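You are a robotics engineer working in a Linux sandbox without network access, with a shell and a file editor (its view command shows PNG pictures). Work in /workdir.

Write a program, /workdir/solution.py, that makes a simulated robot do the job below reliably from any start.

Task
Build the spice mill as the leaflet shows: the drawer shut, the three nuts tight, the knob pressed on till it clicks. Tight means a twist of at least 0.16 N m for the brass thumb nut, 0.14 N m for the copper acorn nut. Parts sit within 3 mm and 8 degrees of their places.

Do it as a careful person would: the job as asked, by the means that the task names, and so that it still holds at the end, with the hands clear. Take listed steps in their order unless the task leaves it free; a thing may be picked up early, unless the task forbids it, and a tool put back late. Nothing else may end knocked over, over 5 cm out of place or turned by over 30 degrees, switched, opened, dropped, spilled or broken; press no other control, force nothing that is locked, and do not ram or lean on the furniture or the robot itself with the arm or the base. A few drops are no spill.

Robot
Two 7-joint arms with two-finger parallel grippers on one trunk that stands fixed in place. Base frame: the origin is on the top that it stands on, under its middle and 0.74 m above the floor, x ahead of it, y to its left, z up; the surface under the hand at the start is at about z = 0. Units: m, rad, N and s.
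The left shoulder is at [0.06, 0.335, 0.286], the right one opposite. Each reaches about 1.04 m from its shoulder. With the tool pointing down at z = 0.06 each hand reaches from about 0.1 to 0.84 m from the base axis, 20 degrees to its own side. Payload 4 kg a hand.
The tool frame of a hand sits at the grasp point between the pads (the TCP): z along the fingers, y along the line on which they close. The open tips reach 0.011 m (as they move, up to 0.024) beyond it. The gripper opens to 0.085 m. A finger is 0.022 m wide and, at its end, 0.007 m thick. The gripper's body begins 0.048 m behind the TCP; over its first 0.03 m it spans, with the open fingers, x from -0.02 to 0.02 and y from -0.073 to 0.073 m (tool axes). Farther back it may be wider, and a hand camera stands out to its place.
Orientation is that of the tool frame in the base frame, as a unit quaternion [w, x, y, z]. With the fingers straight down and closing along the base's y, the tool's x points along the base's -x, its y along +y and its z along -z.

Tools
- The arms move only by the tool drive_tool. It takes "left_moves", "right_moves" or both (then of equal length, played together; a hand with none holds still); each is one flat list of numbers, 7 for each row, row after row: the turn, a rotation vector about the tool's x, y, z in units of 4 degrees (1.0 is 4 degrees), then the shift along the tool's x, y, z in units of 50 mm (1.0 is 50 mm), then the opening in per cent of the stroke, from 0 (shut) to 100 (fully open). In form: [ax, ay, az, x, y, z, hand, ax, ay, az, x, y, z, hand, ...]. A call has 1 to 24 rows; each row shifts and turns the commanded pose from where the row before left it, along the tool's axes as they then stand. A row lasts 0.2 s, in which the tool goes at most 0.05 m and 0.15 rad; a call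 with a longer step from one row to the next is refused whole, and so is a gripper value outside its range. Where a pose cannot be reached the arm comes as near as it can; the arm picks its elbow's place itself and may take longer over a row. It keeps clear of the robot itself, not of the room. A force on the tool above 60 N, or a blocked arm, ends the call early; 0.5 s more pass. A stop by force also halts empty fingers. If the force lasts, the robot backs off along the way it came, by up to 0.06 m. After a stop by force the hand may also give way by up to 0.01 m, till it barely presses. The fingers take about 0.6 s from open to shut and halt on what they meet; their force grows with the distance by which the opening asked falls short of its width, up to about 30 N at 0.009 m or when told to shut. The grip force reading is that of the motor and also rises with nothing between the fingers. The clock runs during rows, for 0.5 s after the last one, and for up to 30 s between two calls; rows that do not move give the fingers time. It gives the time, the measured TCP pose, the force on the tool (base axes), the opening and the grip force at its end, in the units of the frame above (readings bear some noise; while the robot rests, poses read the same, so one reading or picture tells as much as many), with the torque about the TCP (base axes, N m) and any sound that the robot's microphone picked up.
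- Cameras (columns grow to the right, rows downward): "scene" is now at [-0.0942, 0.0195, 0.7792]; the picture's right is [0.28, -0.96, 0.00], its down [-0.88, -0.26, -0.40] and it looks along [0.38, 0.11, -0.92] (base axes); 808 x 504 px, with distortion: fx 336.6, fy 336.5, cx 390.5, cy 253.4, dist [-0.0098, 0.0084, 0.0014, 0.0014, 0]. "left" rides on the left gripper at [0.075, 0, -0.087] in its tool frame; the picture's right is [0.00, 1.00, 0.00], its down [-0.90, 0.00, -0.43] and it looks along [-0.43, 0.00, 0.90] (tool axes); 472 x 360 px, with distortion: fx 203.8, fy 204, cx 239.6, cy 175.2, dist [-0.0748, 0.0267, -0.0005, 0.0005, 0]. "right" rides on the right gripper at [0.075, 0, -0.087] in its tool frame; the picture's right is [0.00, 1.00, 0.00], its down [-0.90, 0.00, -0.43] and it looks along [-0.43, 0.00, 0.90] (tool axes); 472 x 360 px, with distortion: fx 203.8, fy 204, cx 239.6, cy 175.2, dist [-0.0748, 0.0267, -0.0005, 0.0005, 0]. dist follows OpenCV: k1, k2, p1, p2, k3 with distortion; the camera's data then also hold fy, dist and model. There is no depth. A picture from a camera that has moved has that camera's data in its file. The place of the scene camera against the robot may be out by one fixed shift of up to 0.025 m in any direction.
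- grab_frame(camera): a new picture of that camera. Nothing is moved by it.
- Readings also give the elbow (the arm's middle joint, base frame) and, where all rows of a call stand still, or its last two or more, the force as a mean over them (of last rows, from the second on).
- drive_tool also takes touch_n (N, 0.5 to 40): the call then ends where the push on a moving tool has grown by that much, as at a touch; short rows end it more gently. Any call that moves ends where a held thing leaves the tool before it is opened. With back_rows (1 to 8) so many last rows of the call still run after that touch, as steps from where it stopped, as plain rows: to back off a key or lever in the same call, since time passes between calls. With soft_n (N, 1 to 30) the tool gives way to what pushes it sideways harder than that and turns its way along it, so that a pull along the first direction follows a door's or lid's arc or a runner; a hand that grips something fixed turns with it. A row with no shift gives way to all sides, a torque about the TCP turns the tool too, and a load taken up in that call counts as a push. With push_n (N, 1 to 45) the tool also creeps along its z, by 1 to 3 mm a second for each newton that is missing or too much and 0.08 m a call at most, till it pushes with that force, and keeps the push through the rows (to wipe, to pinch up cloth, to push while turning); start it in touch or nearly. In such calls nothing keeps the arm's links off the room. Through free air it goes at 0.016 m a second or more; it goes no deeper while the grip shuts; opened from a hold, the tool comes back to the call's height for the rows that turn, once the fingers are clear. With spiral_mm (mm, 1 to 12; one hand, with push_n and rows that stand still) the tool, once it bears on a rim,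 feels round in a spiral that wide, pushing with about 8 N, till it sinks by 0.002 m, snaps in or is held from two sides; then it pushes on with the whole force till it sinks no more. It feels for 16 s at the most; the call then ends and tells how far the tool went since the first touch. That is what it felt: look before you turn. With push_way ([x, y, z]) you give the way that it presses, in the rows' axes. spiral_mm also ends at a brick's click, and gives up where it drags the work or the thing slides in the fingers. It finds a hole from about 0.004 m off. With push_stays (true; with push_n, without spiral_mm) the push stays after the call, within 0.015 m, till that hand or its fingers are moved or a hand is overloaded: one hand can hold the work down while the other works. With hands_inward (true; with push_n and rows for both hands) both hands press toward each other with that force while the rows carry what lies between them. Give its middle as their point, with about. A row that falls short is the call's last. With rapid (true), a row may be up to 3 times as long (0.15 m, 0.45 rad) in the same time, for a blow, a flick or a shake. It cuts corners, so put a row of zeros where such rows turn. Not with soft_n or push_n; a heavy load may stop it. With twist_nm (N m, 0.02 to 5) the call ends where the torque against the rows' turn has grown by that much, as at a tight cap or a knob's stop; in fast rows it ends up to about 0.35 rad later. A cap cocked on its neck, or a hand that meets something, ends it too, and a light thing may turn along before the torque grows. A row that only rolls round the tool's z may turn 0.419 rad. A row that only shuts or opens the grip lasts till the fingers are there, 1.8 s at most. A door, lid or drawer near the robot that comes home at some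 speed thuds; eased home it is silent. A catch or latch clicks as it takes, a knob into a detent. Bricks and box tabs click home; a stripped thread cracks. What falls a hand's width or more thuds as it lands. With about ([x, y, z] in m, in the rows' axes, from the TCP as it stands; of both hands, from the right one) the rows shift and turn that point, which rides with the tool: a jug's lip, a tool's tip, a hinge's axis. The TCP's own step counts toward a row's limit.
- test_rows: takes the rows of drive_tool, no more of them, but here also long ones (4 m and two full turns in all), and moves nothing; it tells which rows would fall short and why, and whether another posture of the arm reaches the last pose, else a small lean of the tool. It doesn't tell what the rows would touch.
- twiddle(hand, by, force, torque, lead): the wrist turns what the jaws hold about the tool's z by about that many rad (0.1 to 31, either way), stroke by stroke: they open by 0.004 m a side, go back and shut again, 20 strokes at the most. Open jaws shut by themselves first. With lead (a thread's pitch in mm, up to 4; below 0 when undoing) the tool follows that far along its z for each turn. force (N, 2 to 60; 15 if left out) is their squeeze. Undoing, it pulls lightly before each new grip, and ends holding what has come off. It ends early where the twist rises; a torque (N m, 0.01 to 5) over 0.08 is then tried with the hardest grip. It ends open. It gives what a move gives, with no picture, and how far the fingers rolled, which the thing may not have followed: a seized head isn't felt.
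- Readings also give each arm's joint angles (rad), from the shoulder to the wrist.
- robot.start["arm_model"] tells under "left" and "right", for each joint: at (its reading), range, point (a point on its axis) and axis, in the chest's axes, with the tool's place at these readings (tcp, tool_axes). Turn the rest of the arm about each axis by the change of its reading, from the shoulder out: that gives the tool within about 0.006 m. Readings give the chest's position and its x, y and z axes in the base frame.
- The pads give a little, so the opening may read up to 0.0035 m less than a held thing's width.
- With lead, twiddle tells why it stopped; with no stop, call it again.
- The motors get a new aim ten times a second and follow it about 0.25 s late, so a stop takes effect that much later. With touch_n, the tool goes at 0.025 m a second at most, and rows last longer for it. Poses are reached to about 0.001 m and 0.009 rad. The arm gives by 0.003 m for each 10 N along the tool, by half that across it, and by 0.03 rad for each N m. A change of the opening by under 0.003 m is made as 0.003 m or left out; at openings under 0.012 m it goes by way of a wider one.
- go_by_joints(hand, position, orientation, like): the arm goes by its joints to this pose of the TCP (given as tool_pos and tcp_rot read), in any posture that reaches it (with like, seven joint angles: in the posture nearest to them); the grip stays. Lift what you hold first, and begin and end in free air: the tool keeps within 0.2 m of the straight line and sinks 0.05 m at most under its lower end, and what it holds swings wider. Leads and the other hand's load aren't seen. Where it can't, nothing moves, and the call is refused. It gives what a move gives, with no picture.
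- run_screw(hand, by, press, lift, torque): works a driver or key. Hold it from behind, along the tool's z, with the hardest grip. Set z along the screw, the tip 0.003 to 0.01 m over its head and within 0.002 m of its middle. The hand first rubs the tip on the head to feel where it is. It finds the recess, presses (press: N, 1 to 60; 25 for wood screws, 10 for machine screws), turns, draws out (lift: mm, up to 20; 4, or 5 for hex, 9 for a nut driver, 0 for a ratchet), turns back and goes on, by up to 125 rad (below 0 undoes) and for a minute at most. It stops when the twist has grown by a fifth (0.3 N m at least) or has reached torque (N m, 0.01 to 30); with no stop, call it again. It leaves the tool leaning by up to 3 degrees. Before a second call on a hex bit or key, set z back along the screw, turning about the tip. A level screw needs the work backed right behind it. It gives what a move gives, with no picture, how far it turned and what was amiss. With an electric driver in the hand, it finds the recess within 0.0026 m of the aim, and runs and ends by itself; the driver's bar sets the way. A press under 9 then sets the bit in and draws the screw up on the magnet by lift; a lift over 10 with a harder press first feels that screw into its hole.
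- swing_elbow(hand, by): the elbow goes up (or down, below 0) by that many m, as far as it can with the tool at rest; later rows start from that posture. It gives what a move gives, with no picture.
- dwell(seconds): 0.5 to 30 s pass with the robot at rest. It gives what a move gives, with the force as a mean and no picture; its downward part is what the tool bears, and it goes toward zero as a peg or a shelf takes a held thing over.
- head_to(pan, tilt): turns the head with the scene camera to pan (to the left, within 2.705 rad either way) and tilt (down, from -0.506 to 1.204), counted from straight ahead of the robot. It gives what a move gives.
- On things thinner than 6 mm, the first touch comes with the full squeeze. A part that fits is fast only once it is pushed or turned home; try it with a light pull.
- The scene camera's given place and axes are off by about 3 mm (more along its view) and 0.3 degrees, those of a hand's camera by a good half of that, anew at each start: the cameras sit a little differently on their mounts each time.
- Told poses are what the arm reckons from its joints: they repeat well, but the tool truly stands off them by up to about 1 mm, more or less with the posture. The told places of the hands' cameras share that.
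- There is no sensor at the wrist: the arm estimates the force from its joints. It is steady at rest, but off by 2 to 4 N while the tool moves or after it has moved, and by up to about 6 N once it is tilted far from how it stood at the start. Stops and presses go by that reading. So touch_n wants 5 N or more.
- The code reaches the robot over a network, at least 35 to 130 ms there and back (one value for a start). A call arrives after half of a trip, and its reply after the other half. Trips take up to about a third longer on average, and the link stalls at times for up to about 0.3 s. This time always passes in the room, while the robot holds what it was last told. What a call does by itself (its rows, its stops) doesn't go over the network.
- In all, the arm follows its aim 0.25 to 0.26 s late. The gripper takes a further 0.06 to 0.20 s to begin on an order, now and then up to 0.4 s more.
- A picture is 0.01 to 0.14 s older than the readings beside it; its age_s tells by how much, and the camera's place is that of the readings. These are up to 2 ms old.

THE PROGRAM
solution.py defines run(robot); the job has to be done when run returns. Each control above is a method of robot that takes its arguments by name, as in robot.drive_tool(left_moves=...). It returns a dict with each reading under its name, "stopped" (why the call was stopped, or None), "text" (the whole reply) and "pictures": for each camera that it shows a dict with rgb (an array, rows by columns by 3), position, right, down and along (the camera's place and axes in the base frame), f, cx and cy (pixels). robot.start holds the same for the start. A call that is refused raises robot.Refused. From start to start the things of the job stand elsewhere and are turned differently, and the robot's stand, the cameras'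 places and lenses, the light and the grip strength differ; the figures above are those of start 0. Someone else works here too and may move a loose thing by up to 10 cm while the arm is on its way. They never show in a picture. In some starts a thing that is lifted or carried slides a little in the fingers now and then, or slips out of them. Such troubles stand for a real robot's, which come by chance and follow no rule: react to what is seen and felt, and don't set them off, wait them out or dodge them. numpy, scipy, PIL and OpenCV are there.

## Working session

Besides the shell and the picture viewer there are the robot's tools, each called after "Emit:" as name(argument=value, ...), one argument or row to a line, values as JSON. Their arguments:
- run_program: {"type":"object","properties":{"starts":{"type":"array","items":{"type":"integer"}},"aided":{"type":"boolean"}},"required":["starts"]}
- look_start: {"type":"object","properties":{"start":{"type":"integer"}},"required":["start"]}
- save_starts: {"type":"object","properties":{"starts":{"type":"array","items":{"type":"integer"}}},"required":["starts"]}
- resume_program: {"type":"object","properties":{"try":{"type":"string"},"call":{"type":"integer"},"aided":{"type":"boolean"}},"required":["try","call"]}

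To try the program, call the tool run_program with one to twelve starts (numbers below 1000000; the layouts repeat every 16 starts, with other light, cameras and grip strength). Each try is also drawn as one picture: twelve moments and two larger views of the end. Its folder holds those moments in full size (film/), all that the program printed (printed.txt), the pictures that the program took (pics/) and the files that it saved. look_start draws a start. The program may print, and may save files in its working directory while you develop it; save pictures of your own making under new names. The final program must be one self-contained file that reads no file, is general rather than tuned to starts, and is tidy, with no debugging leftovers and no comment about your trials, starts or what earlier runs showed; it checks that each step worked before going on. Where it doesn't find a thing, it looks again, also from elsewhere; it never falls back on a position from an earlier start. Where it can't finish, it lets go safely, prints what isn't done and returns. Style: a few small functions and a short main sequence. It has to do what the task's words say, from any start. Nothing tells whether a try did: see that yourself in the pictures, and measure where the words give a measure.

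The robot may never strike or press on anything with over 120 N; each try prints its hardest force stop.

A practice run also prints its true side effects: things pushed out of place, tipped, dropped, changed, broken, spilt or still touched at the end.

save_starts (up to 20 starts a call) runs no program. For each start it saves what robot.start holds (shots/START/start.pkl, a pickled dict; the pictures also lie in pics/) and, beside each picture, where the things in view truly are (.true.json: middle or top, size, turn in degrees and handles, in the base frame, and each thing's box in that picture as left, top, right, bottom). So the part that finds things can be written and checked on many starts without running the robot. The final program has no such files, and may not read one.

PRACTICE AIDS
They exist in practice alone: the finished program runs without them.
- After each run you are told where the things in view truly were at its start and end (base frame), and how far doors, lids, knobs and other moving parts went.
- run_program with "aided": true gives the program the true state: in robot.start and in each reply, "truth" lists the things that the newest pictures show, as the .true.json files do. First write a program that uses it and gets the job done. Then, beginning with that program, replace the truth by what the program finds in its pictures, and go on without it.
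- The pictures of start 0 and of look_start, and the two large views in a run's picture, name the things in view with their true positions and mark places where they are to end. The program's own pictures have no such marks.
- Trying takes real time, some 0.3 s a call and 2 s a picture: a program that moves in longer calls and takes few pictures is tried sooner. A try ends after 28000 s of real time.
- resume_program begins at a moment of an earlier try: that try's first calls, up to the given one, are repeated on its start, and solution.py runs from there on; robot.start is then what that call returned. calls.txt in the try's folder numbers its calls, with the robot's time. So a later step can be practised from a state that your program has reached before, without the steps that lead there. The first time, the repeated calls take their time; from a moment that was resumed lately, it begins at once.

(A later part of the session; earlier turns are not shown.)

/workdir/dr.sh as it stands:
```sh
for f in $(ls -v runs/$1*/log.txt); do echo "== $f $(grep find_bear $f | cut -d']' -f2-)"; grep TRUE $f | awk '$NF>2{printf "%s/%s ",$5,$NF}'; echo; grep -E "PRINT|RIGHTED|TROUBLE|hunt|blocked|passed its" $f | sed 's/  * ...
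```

```bash
cd /workdir && grep -h -E "inspect (thumb|bridge)" runs/038*/log.txt | sed 's/  */ /g; s/ [0-9]*s p/ p/' | cut -c1-110; grep -E "inspect pillar|TRUE pillar" runs/038_start65/log.txt | cut -c1-120; grep "inspect acorn" runs/038_start79/log.txt | cut -c1-120
```

```text
[428 p70] inspect thumb nut tilt 0 r 0.49 err [0.9 0.4 0.2]
[443 p72] inspect thumb nut tilt 0 r 0.41 err [ 0.1 0. -1.5] tilt 0.0/180
[456 p75] inspect bridge tilt 3 r 0.40 err [ 0.3 -0.3 -0. ] yaw 179.6 tilt 2.7/0
[471 p78] inspect bridge tilt 0 r 0.16 err [ 5.3 50.2 -0.2] yaw 180.6
[471 p78] inspect bridge tilt 3 r 0.00 err [105.6 170.1 -18.5] yaw 180.0 tilt 3.0/0
[865 p146] inspect bridge tilt 3 r 0.41 err [ 0.1 -0.5 -0. ] yaw -0.5 tilt 2.7/0
[865 p146] inspect bridge tilt 3 r 0.00 err [104.5 159. -19.4] yaw -0.4 tilt 2.5/0
[884 p149] inspect bridge tilt 0 r 0.10 err [-134.2 -149.6 -18.2] yaw 1.3
[75 p14] inspect thumb nut tilt 0 r 0.44 err [-0.9 0.1 0.1]
[388 p60] inspect bridge tilt 0 r 0.39 err [-0.1 -0.4 -0.4] yaw 0.4
[485 p78] inspect thumb nut tilt 0 r 0.46 err [-1.1 0.8 -1.6] tilt 0.0/180
[506 p81] inspect thumb nut tilt 0 r 0.47 err [-1.1 0.3 -1.8] tilt 0.0/180
[285 p39] inspect bridge tilt 1 r 0.38 err [0.3 0. 1.6] yaw 0.1
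[397 p61] inspect thumb nut tilt 62 r 0.35 err [ 0.8 -0.9 1.2] tilt 62.3/62
[410 p64] inspect thumb nut tilt 0 r 0.31 err [-0.3 -1.4 0.6] tilt 0.0/88
[594 p89] inspect thumb nut tilt 0 r 0.48 err [1.1 0.3 0.4]
[747 p113] inspect thumb nut tilt 0 r 0.33 err [-0.5 -1.6 0.3] tilt 0.0/80
[430 p70] inspect thumb nut tilt 0 r 0.55 err [-1.3 -0.6 -0.9]
[435 p71] inspect thumb nut tilt 0 r 0.48 err [-1.3 -0.9 -0.6]
[448 p74] inspect bridge tilt 12 r 0.18 err [ 0.2 0.6 -1.2] yaw 0.3 tilt 12.0/84
[461 p77] inspect bridge tilt 0 r 0.09 err [ 16.3 -39.6 1.6] yaw -5.5 tilt 0.0/84
[461 p77] inspect bridge tilt 3 r 0.00 err [260.9 -33.3 -17.1] yaw 61.6 tilt 3.0/84
[829 p139] inspect thumb nut tilt 0 r 0.49 err [-1.7 -0.9 0.1]
[842 p142] inspect bridge tilt 12 r 0.18 err [-0.2 2. -0.9] yaw 180.1 tilt 11.7/84
[842 p142] inspect bridge tilt 8 r 0.00 err [301. -22.9 -13.5] yaw 250.0 tilt 8.2/84
[850 p144] inspect bridge tilt 0 r 0.06 err [-311.9 74.6 -17. ] yaw -21.3 tilt 0.0/84
[1054 p186] inspect bridge tilt 12 r 0.15 err [-1.2 -1.6 1.4] yaw -2.5 tilt 11.7/85
[1067 p189] inspect bridge tilt 0 r 0.10 err [ 1.8 -57.5 -16.9] yaw -24.3 tilt 0.0/85
[1092 p192] inspect bridge tilt 6 r 0.19 err [ 79.2 -141.3 -19.1] yaw -26.6 tilt 6.3/85
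[459 p73] inspect thumb nut tilt 0 r 0.42 err [-1.1 -0.5 -0.3]
[475 p76] inspect thumb nut tilt 0 r 0.46 err [ 0.1 0.6 -0.3]
[498 p79] inspect bridge tilt 1 r 0.38 err [-0.4 -0.2 -0.2] yaw 179.7 tilt 1.1/0
[511 p82] inspect bridge tilt 1 r 0.15 err [ 13.3 -49.5 -0.1] yaw 179.7 tilt 1.3/0
[511 p82] inspect bridge tilt 3 r 0.00 err [352.3 39.6 -22.8] yaw 267.6 tilt 2.6/0
[352 p51] inspect bridge tilt 0 r 0.40 err [ 0.1 0.1 -0.1] yaw 180.2
[429 p68] inspect thumb nut tilt 0 r 0.46 err [ 0.6 1.2 -0.7]
[443 p71] inspect thumb nut tilt 0 r 0.52 err [ 0.3 0.5 -0.2]
[461 843s p74]   inspect pillar tilt 0 r 0.33 err [-0.6 -0.5  0.7]
[520 970s p84]   inspect pillar tilt 100 r 0.11 err [159.8 -54.5 -12.1] tilt 99.5/0
[539 1009s p87]   inspect pillar tilt 72 r 0.17 err [  74.3 -296.7  -13. ] tilt 72.3/0
[539 1009s p87]   inspect pillar tilt 86 r 0.00 err [ 391.1 -309.   -19.6] tilt 86.2/0
[539 1009s p87] TRUE pillar [0.347, 0.009, 0.02] 0
[539 1009s p87] TRUE pillar [0.204, -0.042, 0.021] 37
[457 818s p74]   inspect acorn nut tilt 0 r 0.34 err [-0.1  0.9  0.2]
[492 878s p77]   inspect acorn nut tilt 75 r 0.30 err [200.8 -87.1  57.6] tilt 74.8/0
[505 902s p80]   inspect acorn nut tilt 105 r 0.16 err [-42.  -79.7  -3.8] tilt 105.2/0
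```

```bash
cd /workdir && ls && wc -l src/*.py && cat build.sh && nproc
```

```text
bad.txt
build.sh
crops.pkl
crops.py
devlib.py
dr.sh
dv.py
e1.py
e10.py
e11.py
e2.py
e3.py
e4.py
e5.py
e6.py
e7.py
e8.py
e9.py
ed.py
harness.py
kin.pkl
lastpics.py
leaf.pkl
lg.sh
m1.py
m2.py
m3.py
m4.py
mk.sh
mock.py
nil.py
o1.txt
o2.txt
p1.py
p2.py
p3.py
p4.py
pics
r1.txt
r2.txt
refine.py
refine.txt
ringpics.pkl
rs.py
runs
shots
side.py
solution.py
sp.py
src
src_c3
src_c5
src_c6
src_c7
src_c8
st.py
start0
surv
t1.py
t10.py
t11.py
t12.py
t13.py
t2.py
t20.py
t21.py
t22.py
t23.py
t24.py
t25.py
t26.py
t27.py
t28.py
t29.py
t3.py
t30.py
t31.py
t32.py
t33.py
t34.py
t35.py
t36.py
t37.py
t38.py
t39.py
t4.py
t40.py
t41.py
t42.py
t43.py
t44.py
t45.py
t46.py
t47.py
t5.py
t6.py
t7.py
t8.py
t9.py
tab.py
tt.py
v
va.py
var1.py
vw.py
why.sh
x1.py
x2.py
x3.py
  108 src/a_geom.py
  128 src/b_shapes.py
  131 src/c_sight.py
  162 src/d_find.py
  283 src/e_arms.py
  325 src/f_bench.py
  481 src/g_job.py
 1618 total
#!/bin/sh
# build.sh            -> final program ; build.sh x.py -> with the harness and x.py
cd /workdir
if [ -z "$1" ]; then cat src/*.py > solution.py; else cat src/*.py harness.py "$@" > solution.py; fi
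wc -l solution.py
2
```

```bash
cd /workdir && cat src/a_geom.py src/b_shapes.py
```

```text
"""Builds the spice mill of the leaflet with two arms.

Each part has a small 3-D model. It is found by laying the model's edges over those in the
pictures, gripped in a way that also suits its seat, and lowered there by touch.
Poses are 4 x 4 matrices in the base frame; shapes are written in mm, all else in m.
"""
from collections import Counter, namedtuple
from contextlib import contextmanager, nullcontext, suppress
from dataclasses import dataclass
from functools import lru_cache
from itertools import product

import cv2
import numpy as np
from numpy.linalg import inv, norm
from scipy.spatial import KDTree
from scipy.spatial.transform import Rotation


class Trouble(Exception):
    """A step did not turn out as it should."""


class Danger(Exception):
    """The room is not as it seemed, so the work must not go on."""


# ---------------------------------------------------------------- poses

def shift(x=0.0, y=0.0, z=0.0):
    """A translation, or an array of them."""
    xyz = np.stack(np.broadcast_arrays(x, y, z), -1)
    pose = np.tile(np.eye(4), xyz.shape[:-1] + (1, 1))
    pose[..., :3, 3] = xyz
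    return pose


def mm(x=0, y=0, z=0):
    return shift(*(np.divide(value, 1000) for value in (x, y, z)))


def motion(six):
    """The pose(s) for x, y, z and a rotation vector."""
    six = np.asarray(six, float)
    pose = shift(*six.T[:3])
    pose[..., :3, :3] = Rotation.from_rotvec(six[..., 3:]).as_matrix()
    return pose


def turn(axis, degrees):
    """A rotation about 'x', 'y' or 'z', or an array of them."""
    return motion(np.multiply.outer(np.radians(degrees), np.eye(6)[3 + 'xyz'.index(axis)]))


def combos(*sets):
    """Every product of one pose from each set."""
    poses = np.eye(4)[None]
    for more in sets:
        poses = (poses[:, None] @ np.reshape(more, (1, -1, 4, 4))).reshape(-1, 4, 4)
    return poses


def moved(pose, points):
    return points @ np.swapaxes(pose[..., :3, :3], -1, -2) + pose[..., None, :3, 3]


def place(pose):
    return pose[..., :3, 3]


def heading(pose):
    return np.degrees(np.arctan2(pose[..., 1, 0], pose[..., 0, 0]))


def tilt(pose):
    return np.degrees(np.arccos(np.clip(pose[..., 2, 2], -1, 1)))


def rotvec(pose):
    return Rotation.from_matrix(pose[..., :3, :3]).as_rotvec()


def unit(vectors):
    return vectors / (norm(vectors, axis=-1, keepdims=True) + 1e-12)


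def all_round(step):
    return turn('z', np.arange(0, 360, step))


def level(pose):
    return shift(*place(pose)) @ turn('z', heading(pose))


def upright(pose):
    """The pose set level on the table."""
    return shift(z=-pose[2, 3]) @ level(pose)


def rolled_level(pose):
    """The pose turned about its z till its x is level."""
    return pose @ turn('z', -np.degrees(np.arctan2(pose[2, 0], pose[2, 1])))


SAME = np.eye(4)
DOWN = turn('y', 180)


# ---------------------------------------------------------------- shapes

CORNERS = [(1, 1), (-1, 1), (-1, -1), (1, -1)]


def loft(section, rings, x=0, y=0):
    """A solid as a grid of corners: the section scaled to each ring (half x, half y, z)."""
    return np.array([[(x + a * u, y + b * v, z) for u, v in section] for a, b, z in rings]) / 1000


def lathe(*profile, x=0, y=0):
    angles = np.arange(24) * np.pi / 12
    circle = 1.006 * np.c_[np.cos(angles), np.sin(angles)]
    return loft(circle, [(r, r, z) for r, z in profile], x, y)


def rod(radius, foot, top, x=0, y=0):
    return lathe((0, foot), (radius, foot), (radius, top), (0, top), x=x, y=y)


def block(wide, deep, foot, top, x=0, y=0, wall=0):
    """A block, or with a wall an open tray."""
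    a, b = wide / 2, deep / 2
    lid = [(a - wall, b - wall, top), (a - wall, b - wall, wall), (0, 0, wall)] if wall else [(0, 0, top)]
    return loft(CORNERS, [(0, 0, foot), (a, b, foot), (a, b, top)] + lid, x, y)


def solid_edges(grid):
    """Each edge as its two ends and the normals of the two faces that meet there."""
    ahead = np.roll(grid, -1, 1)
    normal = unit(np.cross(ahead[1:] - grid[:-1], grid[1:] - ahead[:-1]))
    return np.concatenate([np.stack([grid[1:], ahead[1:], normal, np.roll(normal, -1, 0)], 2),
                           np.stack([grid[:-1], grid[1:], normal, np.roll(normal, 1, 1)], 2)]).reshape(-1, 4, 3)


def edge_samples(solids, lines, spacing):
    """The edges cut into short stretches. Drawn lines get opposite normals, and so always show."""
    edges = [edge for grid in solids for edge in solid_edges(grid)]
    edges += [np.array([a, b, (1, 1, 1), (-1, -1, -1)]) / 1000 for line in lines for a, b in zip(line, line[1:])]
    for a, b, left, right in edges:
        count = int(np.ceil(norm(b - a) / spacing))
        for i in range(count):
            yield a + (b - a) * (i + 0.5) / count, (b - a) / count, left, right


def quads(grid):
    ahead = np.roll(grid, -1, 1)
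    return np.stack([grid[:-1], ahead[:-1], ahead[1:], grid[1:]], 2).reshape(-1, 4, 3)


def surface(faces, spacing):
    """Points all over the faces."""
    points = []
    for a, b, c, d in faces:
        across, up = (2 + int(length / spacing) for length in (max(norm(b - a), norm(c - d)), norm(d - a)))
        points.append(np.linspace(np.linspace(a, b, across), np.linspace(d, c, across), up).reshape(-1, 3))
    points = np.concatenate(points)
    return points[np.unique(np.round(points * 2 / spacing), axis=0, return_index=True)[1]]


def hidden(points, eye, triangles):
    """Which points lie behind one of the triangles, seen from the eye."""
    corners = triangles - eye
    corners = corners[np.linalg.det(corners) < -1e-13]
    weights = np.float32(points - eye) @ np.float32(inv(corners).transpose(2, 1, 0))
    return ((weights.min(0) > 0) & (weights.sum(0) > 1.006)).any(1)


class Shape:
    def __init__(self, *solids, lines=(), spacing=0.002):
        faces = np.reshape([face for grid in solids for face in quads(grid)], (-1, 4, 3))
        self.triangles = np.concatenate([faces[:, [0, 1, 2]], faces[:, [0, 2, 3]]])
        self.edges = np.array(list(edge_samples(solids, lines, 1.5 * spacing)))
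        self.points = surface(faces, spacing) if solids else self.edges[:, 0]
        self.middle = (self.points.min(0) + self.points.max(0)) / 2
        self.round = len(solids) == 1 and solids[0].shape[1] > 4
        self.ends = np.array([self.points.min(0), self.points.max(0)]) * (not self.round, not self.round, 1)
        self.radius = norm(self.points - self.middle, axis=1).max()

    def outline(self, eye):
        """Points, stretches and weights of the outlines and creases seen from the eye."""
        point, stretch, left, right = self.edges.transpose(1, 0, 2)
        shown = [((eye - point) * normal).sum(1) > 0 for normal in (left, right)]
        crease = shown[0] & shown[1] & ((left * right).sum(1) < 0.4)
        weight = (shown[0] != shown[1]) + 0.4 * crease
        keep = np.flatnonzero(weight)
        keep = keep[~hidden(point[keep], eye, self.triangles)]
        return point[keep], stretch[keep], weight[keep]


POSTS = [(60, 330), (60, -330), (-10, 0)]
SHEET = moved(turn('x', 62), block(420, 297, 0, 2, y=150))
PAPER = place(turn('x', 62) @ np.r_[mm([-120, -90, 10, 35, 60, 180], 40), mm([-120, -40, 40, 125, 190], 110), mm([-120, -38], 228), mm([0, 60, 120, 180], 280)])
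INK = place(combos(turn('x', 62), np.r_[mm([-39, 118], 42), mm([-158, -79, 0, 80], 122), mm([-158, -79, 0, 81, 163], 212)], mm([-8, 8])))
AROUND = 1.1 * np.linspace(SHEET[1], np.roll(SHEET[1], 1, 0), 5, endpoint=False).reshape(-1, 3) - 0.1 * SHEET[0, 0]
PILLAR_HALF = [(3.6, 0), (8.5, 0), (8.5, 2), (6, 7), (6, 11.5), (8, 19)]
OPEN_FINGER = np.array([
    [(10.76, 49.48, -25), (10.61, 49.28, 6)], [(10.7, 44.05, -25), (10.7, 44.05, 6)],
    [(6, 42.66, 10.74), (-6, 42.66, 10.74)], [(-10.71, 42.73, 5), (-10.76, 42.64, -25)],
    [(9.19, 8.26, -48), (9.05, 15.52, -48)], [(5.5, 0.77, -47.92), (8.93, 7.47, -48)],
    [(19.52, 29.68, -48.97), (19.5, 20.4, -59.88)], [(19.47, 36.7, -58), (19.49, 31.29, -64.41)],
    [(13.31, 71.26, -47.91), (13.62, 71.64, -41.67)]])
SHAPES = {
    'open hand': Shape(lines=[*OPEN_FINGER, *OPEN_FINGER * (1, -1, 1)], spacing=0.001),
    'box': Shape(block(132, 113, 0, 8), block(117, 100, 8, 62), block(127, 107, 62, 72), rod(20, 71.9, 72.1),
                 rod(3, 72, 127, x=50), rod(3, 72, 127, x=-50)),
    'drawer': Shape(block(56, 89, 0, 32, y=11.5, wall=4), block(68, 6, 0, 39, y=-36),
                    moved(turn('x', 90), lathe((0, 39), (3, 39), (3, 47), (7, 50), (7, 53), (4, 56), (0, 56), y=20))),
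    'spindle': Shape(lathe((0, 0), (2.5, 1.5), (2.5, 8), (14.6, 8), (13.1, 15), (9.2, 22.7), (5.9, 28.5), (4.6, 28.5),
                           (4.6, 97), (4.2, 106), (3, 106), (3, 111), (0, 113))),
    'ring': Shape(lathe((16.3, 0), (18.8, 0), (18.8, 11.5), (24.1, 11.5), (24.1, 22), (16.55, 22), (16.3, 0))),
    'hopper': Shape(lathe((24.5, 0), (27, 0), (27, 10), (32, 22), (35.5, 33), (35.5, 37), (33.5, 37), (30, 22),
                          (25, 10), (16.5, 9), (16.5, 7), (24.5, 7), (24.5, 0))),
    'pillar': Shape(lathe(*PILLAR_HALF, *[(r, 41 - z) for r, z in PILLAR_HALF[::-1]], (3.6, 0))),
    'bridge': Shape(*[lathe((r, 0), (10, 0), (10, 8), (r, 8), (r, 0), x=x) for x, r in ((-50, 3.7), (0, 6), (50, 3.7))],
                    block(36, 13.5, 0, 7, x=25), block(36, 13.5, 0, 7, x=-25)),
    'thumb nut': Shape(lathe((0, 9), (3, 9), (3, 0), (8, 0), (8, 4.3), (11.3, 4.3), (11.3, 12), (10.2, 14.3), (0, 15.2))),
    'crank': Shape(block(18, 18, 0, 9), block(58, 12, 0, 6, x=37), rod(9, 0, 9, x=72), rod(3, 9, 24, x=72),
                   lines=3 * [[(3.75 * u, 3.75 * v, 9.2) for u, v in CORNERS + CORNERS[:1]]]),
    'acorn nut': Shape(lathe((0, 9), (3, 9), (3, 0), (10, 0), (10, 11.5), (9.3, 13.2), (7.7, 19), (4.5, 22.7), (0, 24))),
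    'knob': Shape(lathe((0, 0), (8.2, 0), (8.2, 6.7), (11, 12.5), (13.8, 18.2), (13.8, 23), (12.3, 26.2), (7, 30), (0, 31.2))),
    'board': Shape(block(170, 140, 0, 8), block(7, 80, 8, 18, x=-45, y=-25), block(7, 80, 8, 18, x=20, y=-25),
                   rod(17, 8, 22, x=50, y=45), spacing=0.003),
    'leaflet': Shape(SHEET, spacing=0.004),
    'robot': Shape(*[rod(55, 0, 400, x, y) for x, y in POSTS], spacing=0.005),
}
```

```bash
cd /workdir && cat src/c_sight.py src/d_find.py
```

```text
# ---------------------------------------------------------------- sight

class View:
    """A picture with its camera, and a field that tells how strong edges are and how they run."""

    def __init__(self, picture):
        self.pose = np.eye(4)
        self.pose[:3] = np.array([picture[key] for key in ('right', 'down', 'along', 'position')]).T
        self.focal, self.centre = picture['f'] + 1j * picture['fy'], picture['cx'] + 1j * picture['cy']
        self.lens = picture['dist'][:4]
        self.free = np.pad(np.ones(np.subtract(picture['rgb'].shape[:2], 6), np.uint8), 3)
        light = np.log(cv2.GaussianBlur(np.float32(picture['rgb']), (0, 0), 0.6) + 25)
        self.colour = light @ np.float32([[1 / 3, 1, 0], [1 / 3, -1, 1], [1 / 3, 0, -1]])
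        slope = (cv2.Scharr(self.colour, -1, 1, 0) + 1j * cv2.Scharr(self.colour, -1, 0, 1)) / 32
        field = (slope ** 2).sum(2)
        strength = np.sqrt(abs(field))
        field /= (cv2.dilate(strength, np.ones((3, 3))) + 2 * np.median(strength) + 0.004) ** 2
        self.field = np.dstack([field.real, field.imag])

    def pixels(self, points):
        """Where the points show, as column + i row."""
        x, y, z = np.moveaxis((points - place(self.pose)) @ self.pose[:3, :3], -1, 0)
        ray = (x + 1j * y) / np.maximum(z, 1e-3)
        k1, k2, p1, p2 = self.lens
        square = np.minimum(abs(ray) ** 2, 4)
        ray = ray * (1 + k1 * square + k2 * square ** 2) + 2 * square * (p2 + 1j * p1) + ray ** 2 * (p2 - 1j * p1)
        return self.centre + ray.real * self.focal.real + 1j * ray.imag * self.focal.imag

    def clear_of(self, faces):
        """The part of the picture that none of these faces covers."""
        clear, pixels = np.ones_like(self.free), self.pixels(faces).round()
        for face in np.int32(np.dstack([pixels.real, pixels.imag])):
            cv2.fillConvexPoly(clear, face, 0)
        return clear


def sample(image, pixels):
    pixels = np.atleast_2d(pixels)
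    return cv2.remap(image, np.float32(pixels.real), np.float32(pixels.imag), cv2.INTER_LINEAR)


@dataclass(eq=False)
class Thing:
    kind: str
    pose: np.ndarray

    @property
    def shape(self):
        return SHAPES[self.kind]

    @property
    def middle(self):
        return moved(self.pose, self.shape.middle)[0]

    @property
    def tipped(self):
        return tilt(self.pose) > 25 and self.kind != 'spindle'

    @property
    def points(self):
        return moved(self.pose, self.shape.points)

    @property
    def triangles(self):
        return moved(self.pose, self.shape.triangles)

    def shown(self, views, others):
        """How many pixels of its edges the views should show."""
        return sum(expected_edges(self, view, others)[2].sum() for view in views)


def expected_edges(thing, view, others):
    """The thing's edges that the view should show: points, directions in the picture, weights."""
    eye = place(view.pose)
    point, stretch, weight = thing.shape.outline(moved(inv(thing.pose), eye)[0])
    point, end = moved(thing.pose, point), moved(thing.pose, point + stretch)
    keep = sample(view.free, view.pixels(point) + np.c_[[0, 2, -2, 2j, -2j]]).all(0)
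    sight = unit(thing.middle - eye)
    for other in others:
        if other is not thing and norm(np.cross(other.middle - eye, sight)) < thing.shape.radius + other.shape.radius:
            keep &= ~hidden(point, eye, other.triangles)
    run = view.pixels(end[keep]) - view.pixels(point[keep]) + 1e-9
    return point[keep], run / abs(run), weight[keep] * abs(run)


def matcher(things, views, others, frame):
    """A function that rates small motions of the things (in the frame) by how well the edges then meet."""
    probes = frame @ motion(1e-4 * np.eye(6)) @ inv(frame)
    terms = []
    for view in views:
        point, run, weight = map(np.concatenate, zip(*[expected_edges(thing, view, others) for thing in things]))
        if len(point):
            pixels = view.pixels(point)
            rates = (view.pixels(moved(probes, point)) - pixels) / 1e-4
            terms.append((view, np.complex64(pixels), np.complex64(rates), np.complex64(-weight * run.conj() ** 2)))
    length = sum(abs(wanted).sum() for *_, wanted in terms) + 15

    def rate(steps):
        return sum(((sample(view.field, pixels + np.complex64(steps) @ rates).view(np.complex64)[..., 0] @ wanted).real
                    for view, pixels, rates, wanted in terms), np.zeros(len(steps))) / length
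    return rate


def align(things, views, leeway, others=(), frame=None, tries=1500):
    """The motion, within about the leeway, that best lays the things on the pictures; and its rating."""
    frame = shift(*things[0].middle) if frame is None else frame
    rate, chance = matcher(things, views, others, frame), np.random.default_rng(0)
    best, count = np.zeros((1, 6)), tries
    for spread in (0.6, 0.3, 0.2, 0.12, 0.07, 0.04, 0.02):
        steps = np.r_[best, chance.choice(best, count) + chance.normal(0, spread, (count, 6)) * np.sign(leeway)]
        rating = rate(steps * leeway) - 0.01 * (steps ** 2).sum(1)
        best, count = steps[np.argsort(-rating)[:12]], min(tries // 4, 250)
    return frame @ motion(best[0] * leeway) @ inv(frame), rating.max()


def fit(thing, views, leeway, **options):
    """Lays one thing on the pictures and returns the rating."""
    change, rating = align([thing], views, np.array(leeway), **options)
    thing.pose = change @ thing.pose
    return rating


def camera_mount(picture):
    """Where a hand's camera sits in the tool's frame, told by how the open fingers show in it."""
    view, hand = View(picture), Thing('open hand', SAME)
    view.pose = shift(0.075, 0, -0.087) @ turn('y', -25.5) @ turn('z', 90)
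    for leeway, tries in (((4, 4, 7, 0, 0, 0), 12000), ((1, 1, 1, 5, 5, 5), 1500), ((0.5, 0.5, 0.5, 4, 4, 4), 1500)):
        fit(hand, [view], np.array(leeway) / 1000, tries=tries)
    return inv(hand.pose) @ view.pose


# ---------------------------------------------------------------- finding things

HUES = GREY, RED, YELLOW = (0, 0), (0.17, 0.07), (0.13, 0.26)
# Large things first: the hue against the table's, and the tilts at which the thing may come to rest.
LOOKS = {'box': (RED, [0]), 'board': (YELLOW, [0]), 'drawer': (RED, [0]), 'hopper': (YELLOW, [0, 77, 180]),
         'bridge': (YELLOW, [0]), 'ring': (GREY, [0, 80, 180]), 'spindle': (GREY, [97, 85, 60, 35]),
         'crank': (GREY, [0]), 'knob': (GREY, [0, 73, 180]), 'pillar': (RED, [0, 90]),
         'acorn nut': (RED, [0, 90, 106]), 'thumb nut': (YELLOW, [0, 62, 90, 180])}
ON_RAILS = shift(-0.012, [-0.05, -0.035, -0.02], 0.018)


def resting(kind, degrees, step):
    """The poses of such a thing that lies at this tilt with its middle over the origin, all round in steps."""
    shape = SHAPES[kind]
    pose = turn('x', degrees) @ shift(*-shape.middle)
    pose[2, 3] -= moved(pose, shape.points)[:, 2].min()
    return all_round(360 if shape.round and degrees in (0, 180) else step) @ pose


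def rate(thing, views, others, tries):
    """Lays a thing at rest on the pictures and returns the rating, less a little if it has tipped over."""
    lying = 10 < tilt(thing.pose) < 170
    rocking = 0.2 * (thing.kind == 'spindle') + 0.03 * lying
    rating = fit(thing, views, (0.008, 0.008, 0.0005 + 0.025 * rocking, rocking, rocking, 0.12), others=others, tries=tries)
    if thing.shape.round:
        thing.pose = rolled_level(thing.pose)
    return rating - 0.03 * thing.tipped


def rate_leaning(thing, views, others, tries):
    """Lays a thing that may lean in any way on the pictures and returns the rating, less than for one at rest."""
    swing = min(0.25, 0.006 / thing.shape.radius)
    for scale in (1, 1, 0.5):
        rating = fit(thing, views, scale * np.repeat([0.004, swing], 3), others=others, tries=tries)
    if thing.shape.round:
        thing.pose = rolled_level(thing.pose)
    return rating - 0.03 - 0.03 * thing.tipped


def best_fits(guesses, views, others):
    """The few guesses that fit best, the very best also end for end; and their ratings."""
    found = sorted(guesses, key=lambda thing: rate(thing, views, others, 400))[-7:]
    found += [Thing(best.kind, best.pose @ shift(*2 * np.median(best.shape.points, 0)[:2]) @ turn('z', 180)) for best in found[-1:]]
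    return found, np.array([rate(thing, views, others, 3000) for thing in found])


def paper_score(view, poses):
    """For a leaflet at each of the poses, how even its paper is, and how much darker its drawings and its surroundings."""
    light = cv2.GaussianBlur(view.colour[..., 0], (0, 0), 1.5)
    paper, ink, around = (sample(light, view.pixels(moved(poses, np.float32(points)))) for points in (PAPER, INK, AROUND))
    white = np.percentile(paper, 65, 1, keepdims=True)
    even = np.exp(-((paper - white) / 0.12) ** 2).mean(1)
    return even * np.clip((white - ink) / 0.25, 0, 1).mean(1) * np.clip((white - around) / 0.15, 0, 1).mean(1)


def find_leaflet(view):
    """The leaflet, which faces the robot, or None."""
    poses = np.float32(combos(shift(*np.mgrid[0.1:0.9:0.015, -0.7:0.7:0.015]), all_round(4)))
    poses = poses[(place(poses) * poses[:, :3, 1]).sum(1) > 0.05]
    scores = np.concatenate([paper_score(view, some) for some in np.array_split(poses, 20)])
    found = [Thing('leaflet', pose) for pose in poses[np.argsort(scores)[-40:]]]
    for far in (0.02, 0.006):
        ratings = [fit(leaflet, [view], (far, far, far / 3, 0, 0, 4 * far)) * paper_score(view, leaflet.pose)[0] for leaflet in found]
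    return found[np.argmax(ratings)] if max(ratings) > 0.13 else None


def likeness(view, hue):
    """For each pixel, how much it stands out from the table in that hue."""
    colour = view.colour - np.median(view.colour[view.free > 0], 0)
    relief = cv2.morphologyEx(colour[..., 0], cv2.MORPH_GRADIENT, np.ones((3, 3)))
    relief = cv2.morphologyEx(np.maximum(relief - np.median(relief), 0), cv2.MORPH_CLOSE, np.ones((7, 7)))
    depth = norm(colour[..., 1:], axis=2)
    tint = colour[..., 1:] / np.maximum(depth / 0.28, 1)[..., None]
    contrast = np.minimum((relief / 0.12) ** 2 + (depth / 0.1) ** 2, 1)
    return np.float32(view.free * contrast * np.exp(-((tint - hue) ** 2).sum(2) / 0.12 ** 2))


class Search:
    """Finds things in a set of views, one after the other; what is found is then left out of the pictures."""
    STEP, LAYER, LAYERS = 0.004, 0.012, 8
    SEEN, ODD = 3, 4  # the channels that follow those of the hues

    def __init__(self, views, known, area):
        self.views, self.known, self.area = views, [], area
        self.ground = moved(area, np.stack(np.mgrid[-0.68:0.68:self.STEP, -0.68:0.28:self.STEP, 0:1], -1)[:, :, 0])
        layers = np.concatenate([self.ground + (0, 0, (i + 0.5) * self.LAYER) for i in range(self.LAYERS)])
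        self.pixels = [np.complex64(view.pixels(layers)) for view in views]
        hues = [np.dstack([likeness(view, hue) for hue in HUES]) for view in views]
        self.images = [np.dstack([image, view.free, image.max(2)]) for view, image in zip(views, hues)]
        for thing in sorted(known, key=lambda thing: -thing.shape.radius):
            self.add(thing)

    def add(self, thing):
        self.known.append(thing)
        channels = [HUES.index(LOOKS[thing.kind][0]), self.SEEN, self.ODD] if thing.kind in LOOKS else slice(None)
        for view, image in zip(self.views, self.images):
            clear = view.clear_of(thing.triangles)
            image[..., channels] *= cv2.erode(clear, np.ones((5, 5)))[..., None]
            wood = cv2.erode(view.free & ~clear, np.ones((5, 5))) > 0
            if thing.kind in ('box', 'board') and wood.any():
                colour = view.colour[wood] - np.median(view.colour[wood], 0)
                image[wood, self.ODD] = np.minimum(((colour / (0.5, 0.1, 0.1)) ** 2).sum(1), 1)

    def volume(self, channel):
        """How much each spot over the table shows in one channel, in the views that see it."""
        total = 0
        for view, image, pixels in zip(self.views, self.images, self.pixels):
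            seen = view.free if channel == self.ODD else image[..., self.SEEN]
            total += sample(np.dstack([image[..., channel], np.maximum(image[..., channel], seen)]), pixels)
        return (total[..., 0] / (total[..., 1] + 0.7)).reshape(self.LAYERS, *self.ground.shape[:2])

    def guesses(self, kind, channel):
        """Poses of such a thing at rest, and how well each fills a blot in the channel."""
        tilts, shape = LOOKS[kind][1], SHAPES[kind]
        volume, top = self.volume(channel), np.maximum(Heights(self.known).top[cells(self.ground)], 0)
        spots = np.flatnonzero(np.pad(volume[:5].max(0)[28:-28, 28:-28] > 0.25, 28))
        blur = np.ptp(shape.points[:, 1]) / self.STEP / 1.5
        volume = np.ravel([layer - 0.8 * cv2.GaussianBlur(layer, (0, 0), blur) for layer in volume])
        probes, scores, poses = np.random.default_rng(0).choice(shape.points, 60), [], []
        for degrees in tilts:
            for pose in resting(kind, degrees, 10):
                x, y, z = np.float32(moved(pose, probes)).T
                under = spots[:, None] + np.int32(np.round(x / self.STEP) * top.shape[1] + np.round(y / self.STEP))
                lift = np.maximum((top.ravel()[under] - z).max(1), 0)
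                layer = np.minimum(np.int32((z + lift[:, None]) / self.LAYER), self.LAYERS - 1)
                score = volume[layer * top.size + under].mean(1) * (lift < 0.08)
                best = np.argsort(-score)[:300]
                scores.extend(score[best])
                poses.extend(shift(*self.ground.reshape(-1, 3)[spots[best], :2].T, lift[best]) @ turn('z', heading(self.area)) @ pose)
        return np.reshape(poses, (-1, 4, 4)), np.array(scores)

    def candidates(self, kind, channel):
        """The best guesses, with fewer of those that lie close together."""
        (poses, scores), shape = self.guesses(kind, channel), SHAPES[kind]
        ends = moved(poses, shape.ends)
        for _ in range(16 + 12 * len(LOOKS[kind][1])):
            if scores.max(initial=0) > 0.08:
                yield Thing(kind, poses[scores.argmax()])
                apart = norm(ends - ends[scores.argmax()], axis=2).max(1)
                scores *= np.select([apart < 0.008 + 0.1 * shape.radius, apart < 0.02 + 2 * shape.radius], [0, 0.95], 1)
        yield from (Thing(kind, pose) for thing in self.known if (kind, thing.kind) == ('bridge', 'board') for pose in thing.pose @ ON_RAILS)

    def in_sight(self, thing):
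        """A thing counts less if little of it would show."""
        return np.sqrt(thing.shown(self.views, self.known) / (thing.shown(self.views, []) + 150))

    def find(self, kind):
        """The thing of that kind whose edges fit best, or None."""
        found, ratings = best_fits(self.candidates(kind, HUES.index(LOOKS[kind][0])), self.views, self.known)
        ratings *= [self.in_sight(thing) for thing in found]
        if max(ratings, default=0) > 0.14:
            self.add(found[np.argmax(ratings)])
            return self.known[-1]

    def suspects(self, kind):
        """A few places where a missing thing may lie: blots of any hue that the other things don't explain."""
        found = list(self.candidates(kind, self.ODD))
        ratings = [rate_leaning(thing, self.views, self.known, 500) * self.in_sight(thing) for thing in found]
        found = [found[i] for i in np.argsort(ratings)[::-1]]
        return [thing for i, thing in enumerate(found) if all(norm(thing.middle - other.middle) > 0.03 for other in found[:i])][:3]
```

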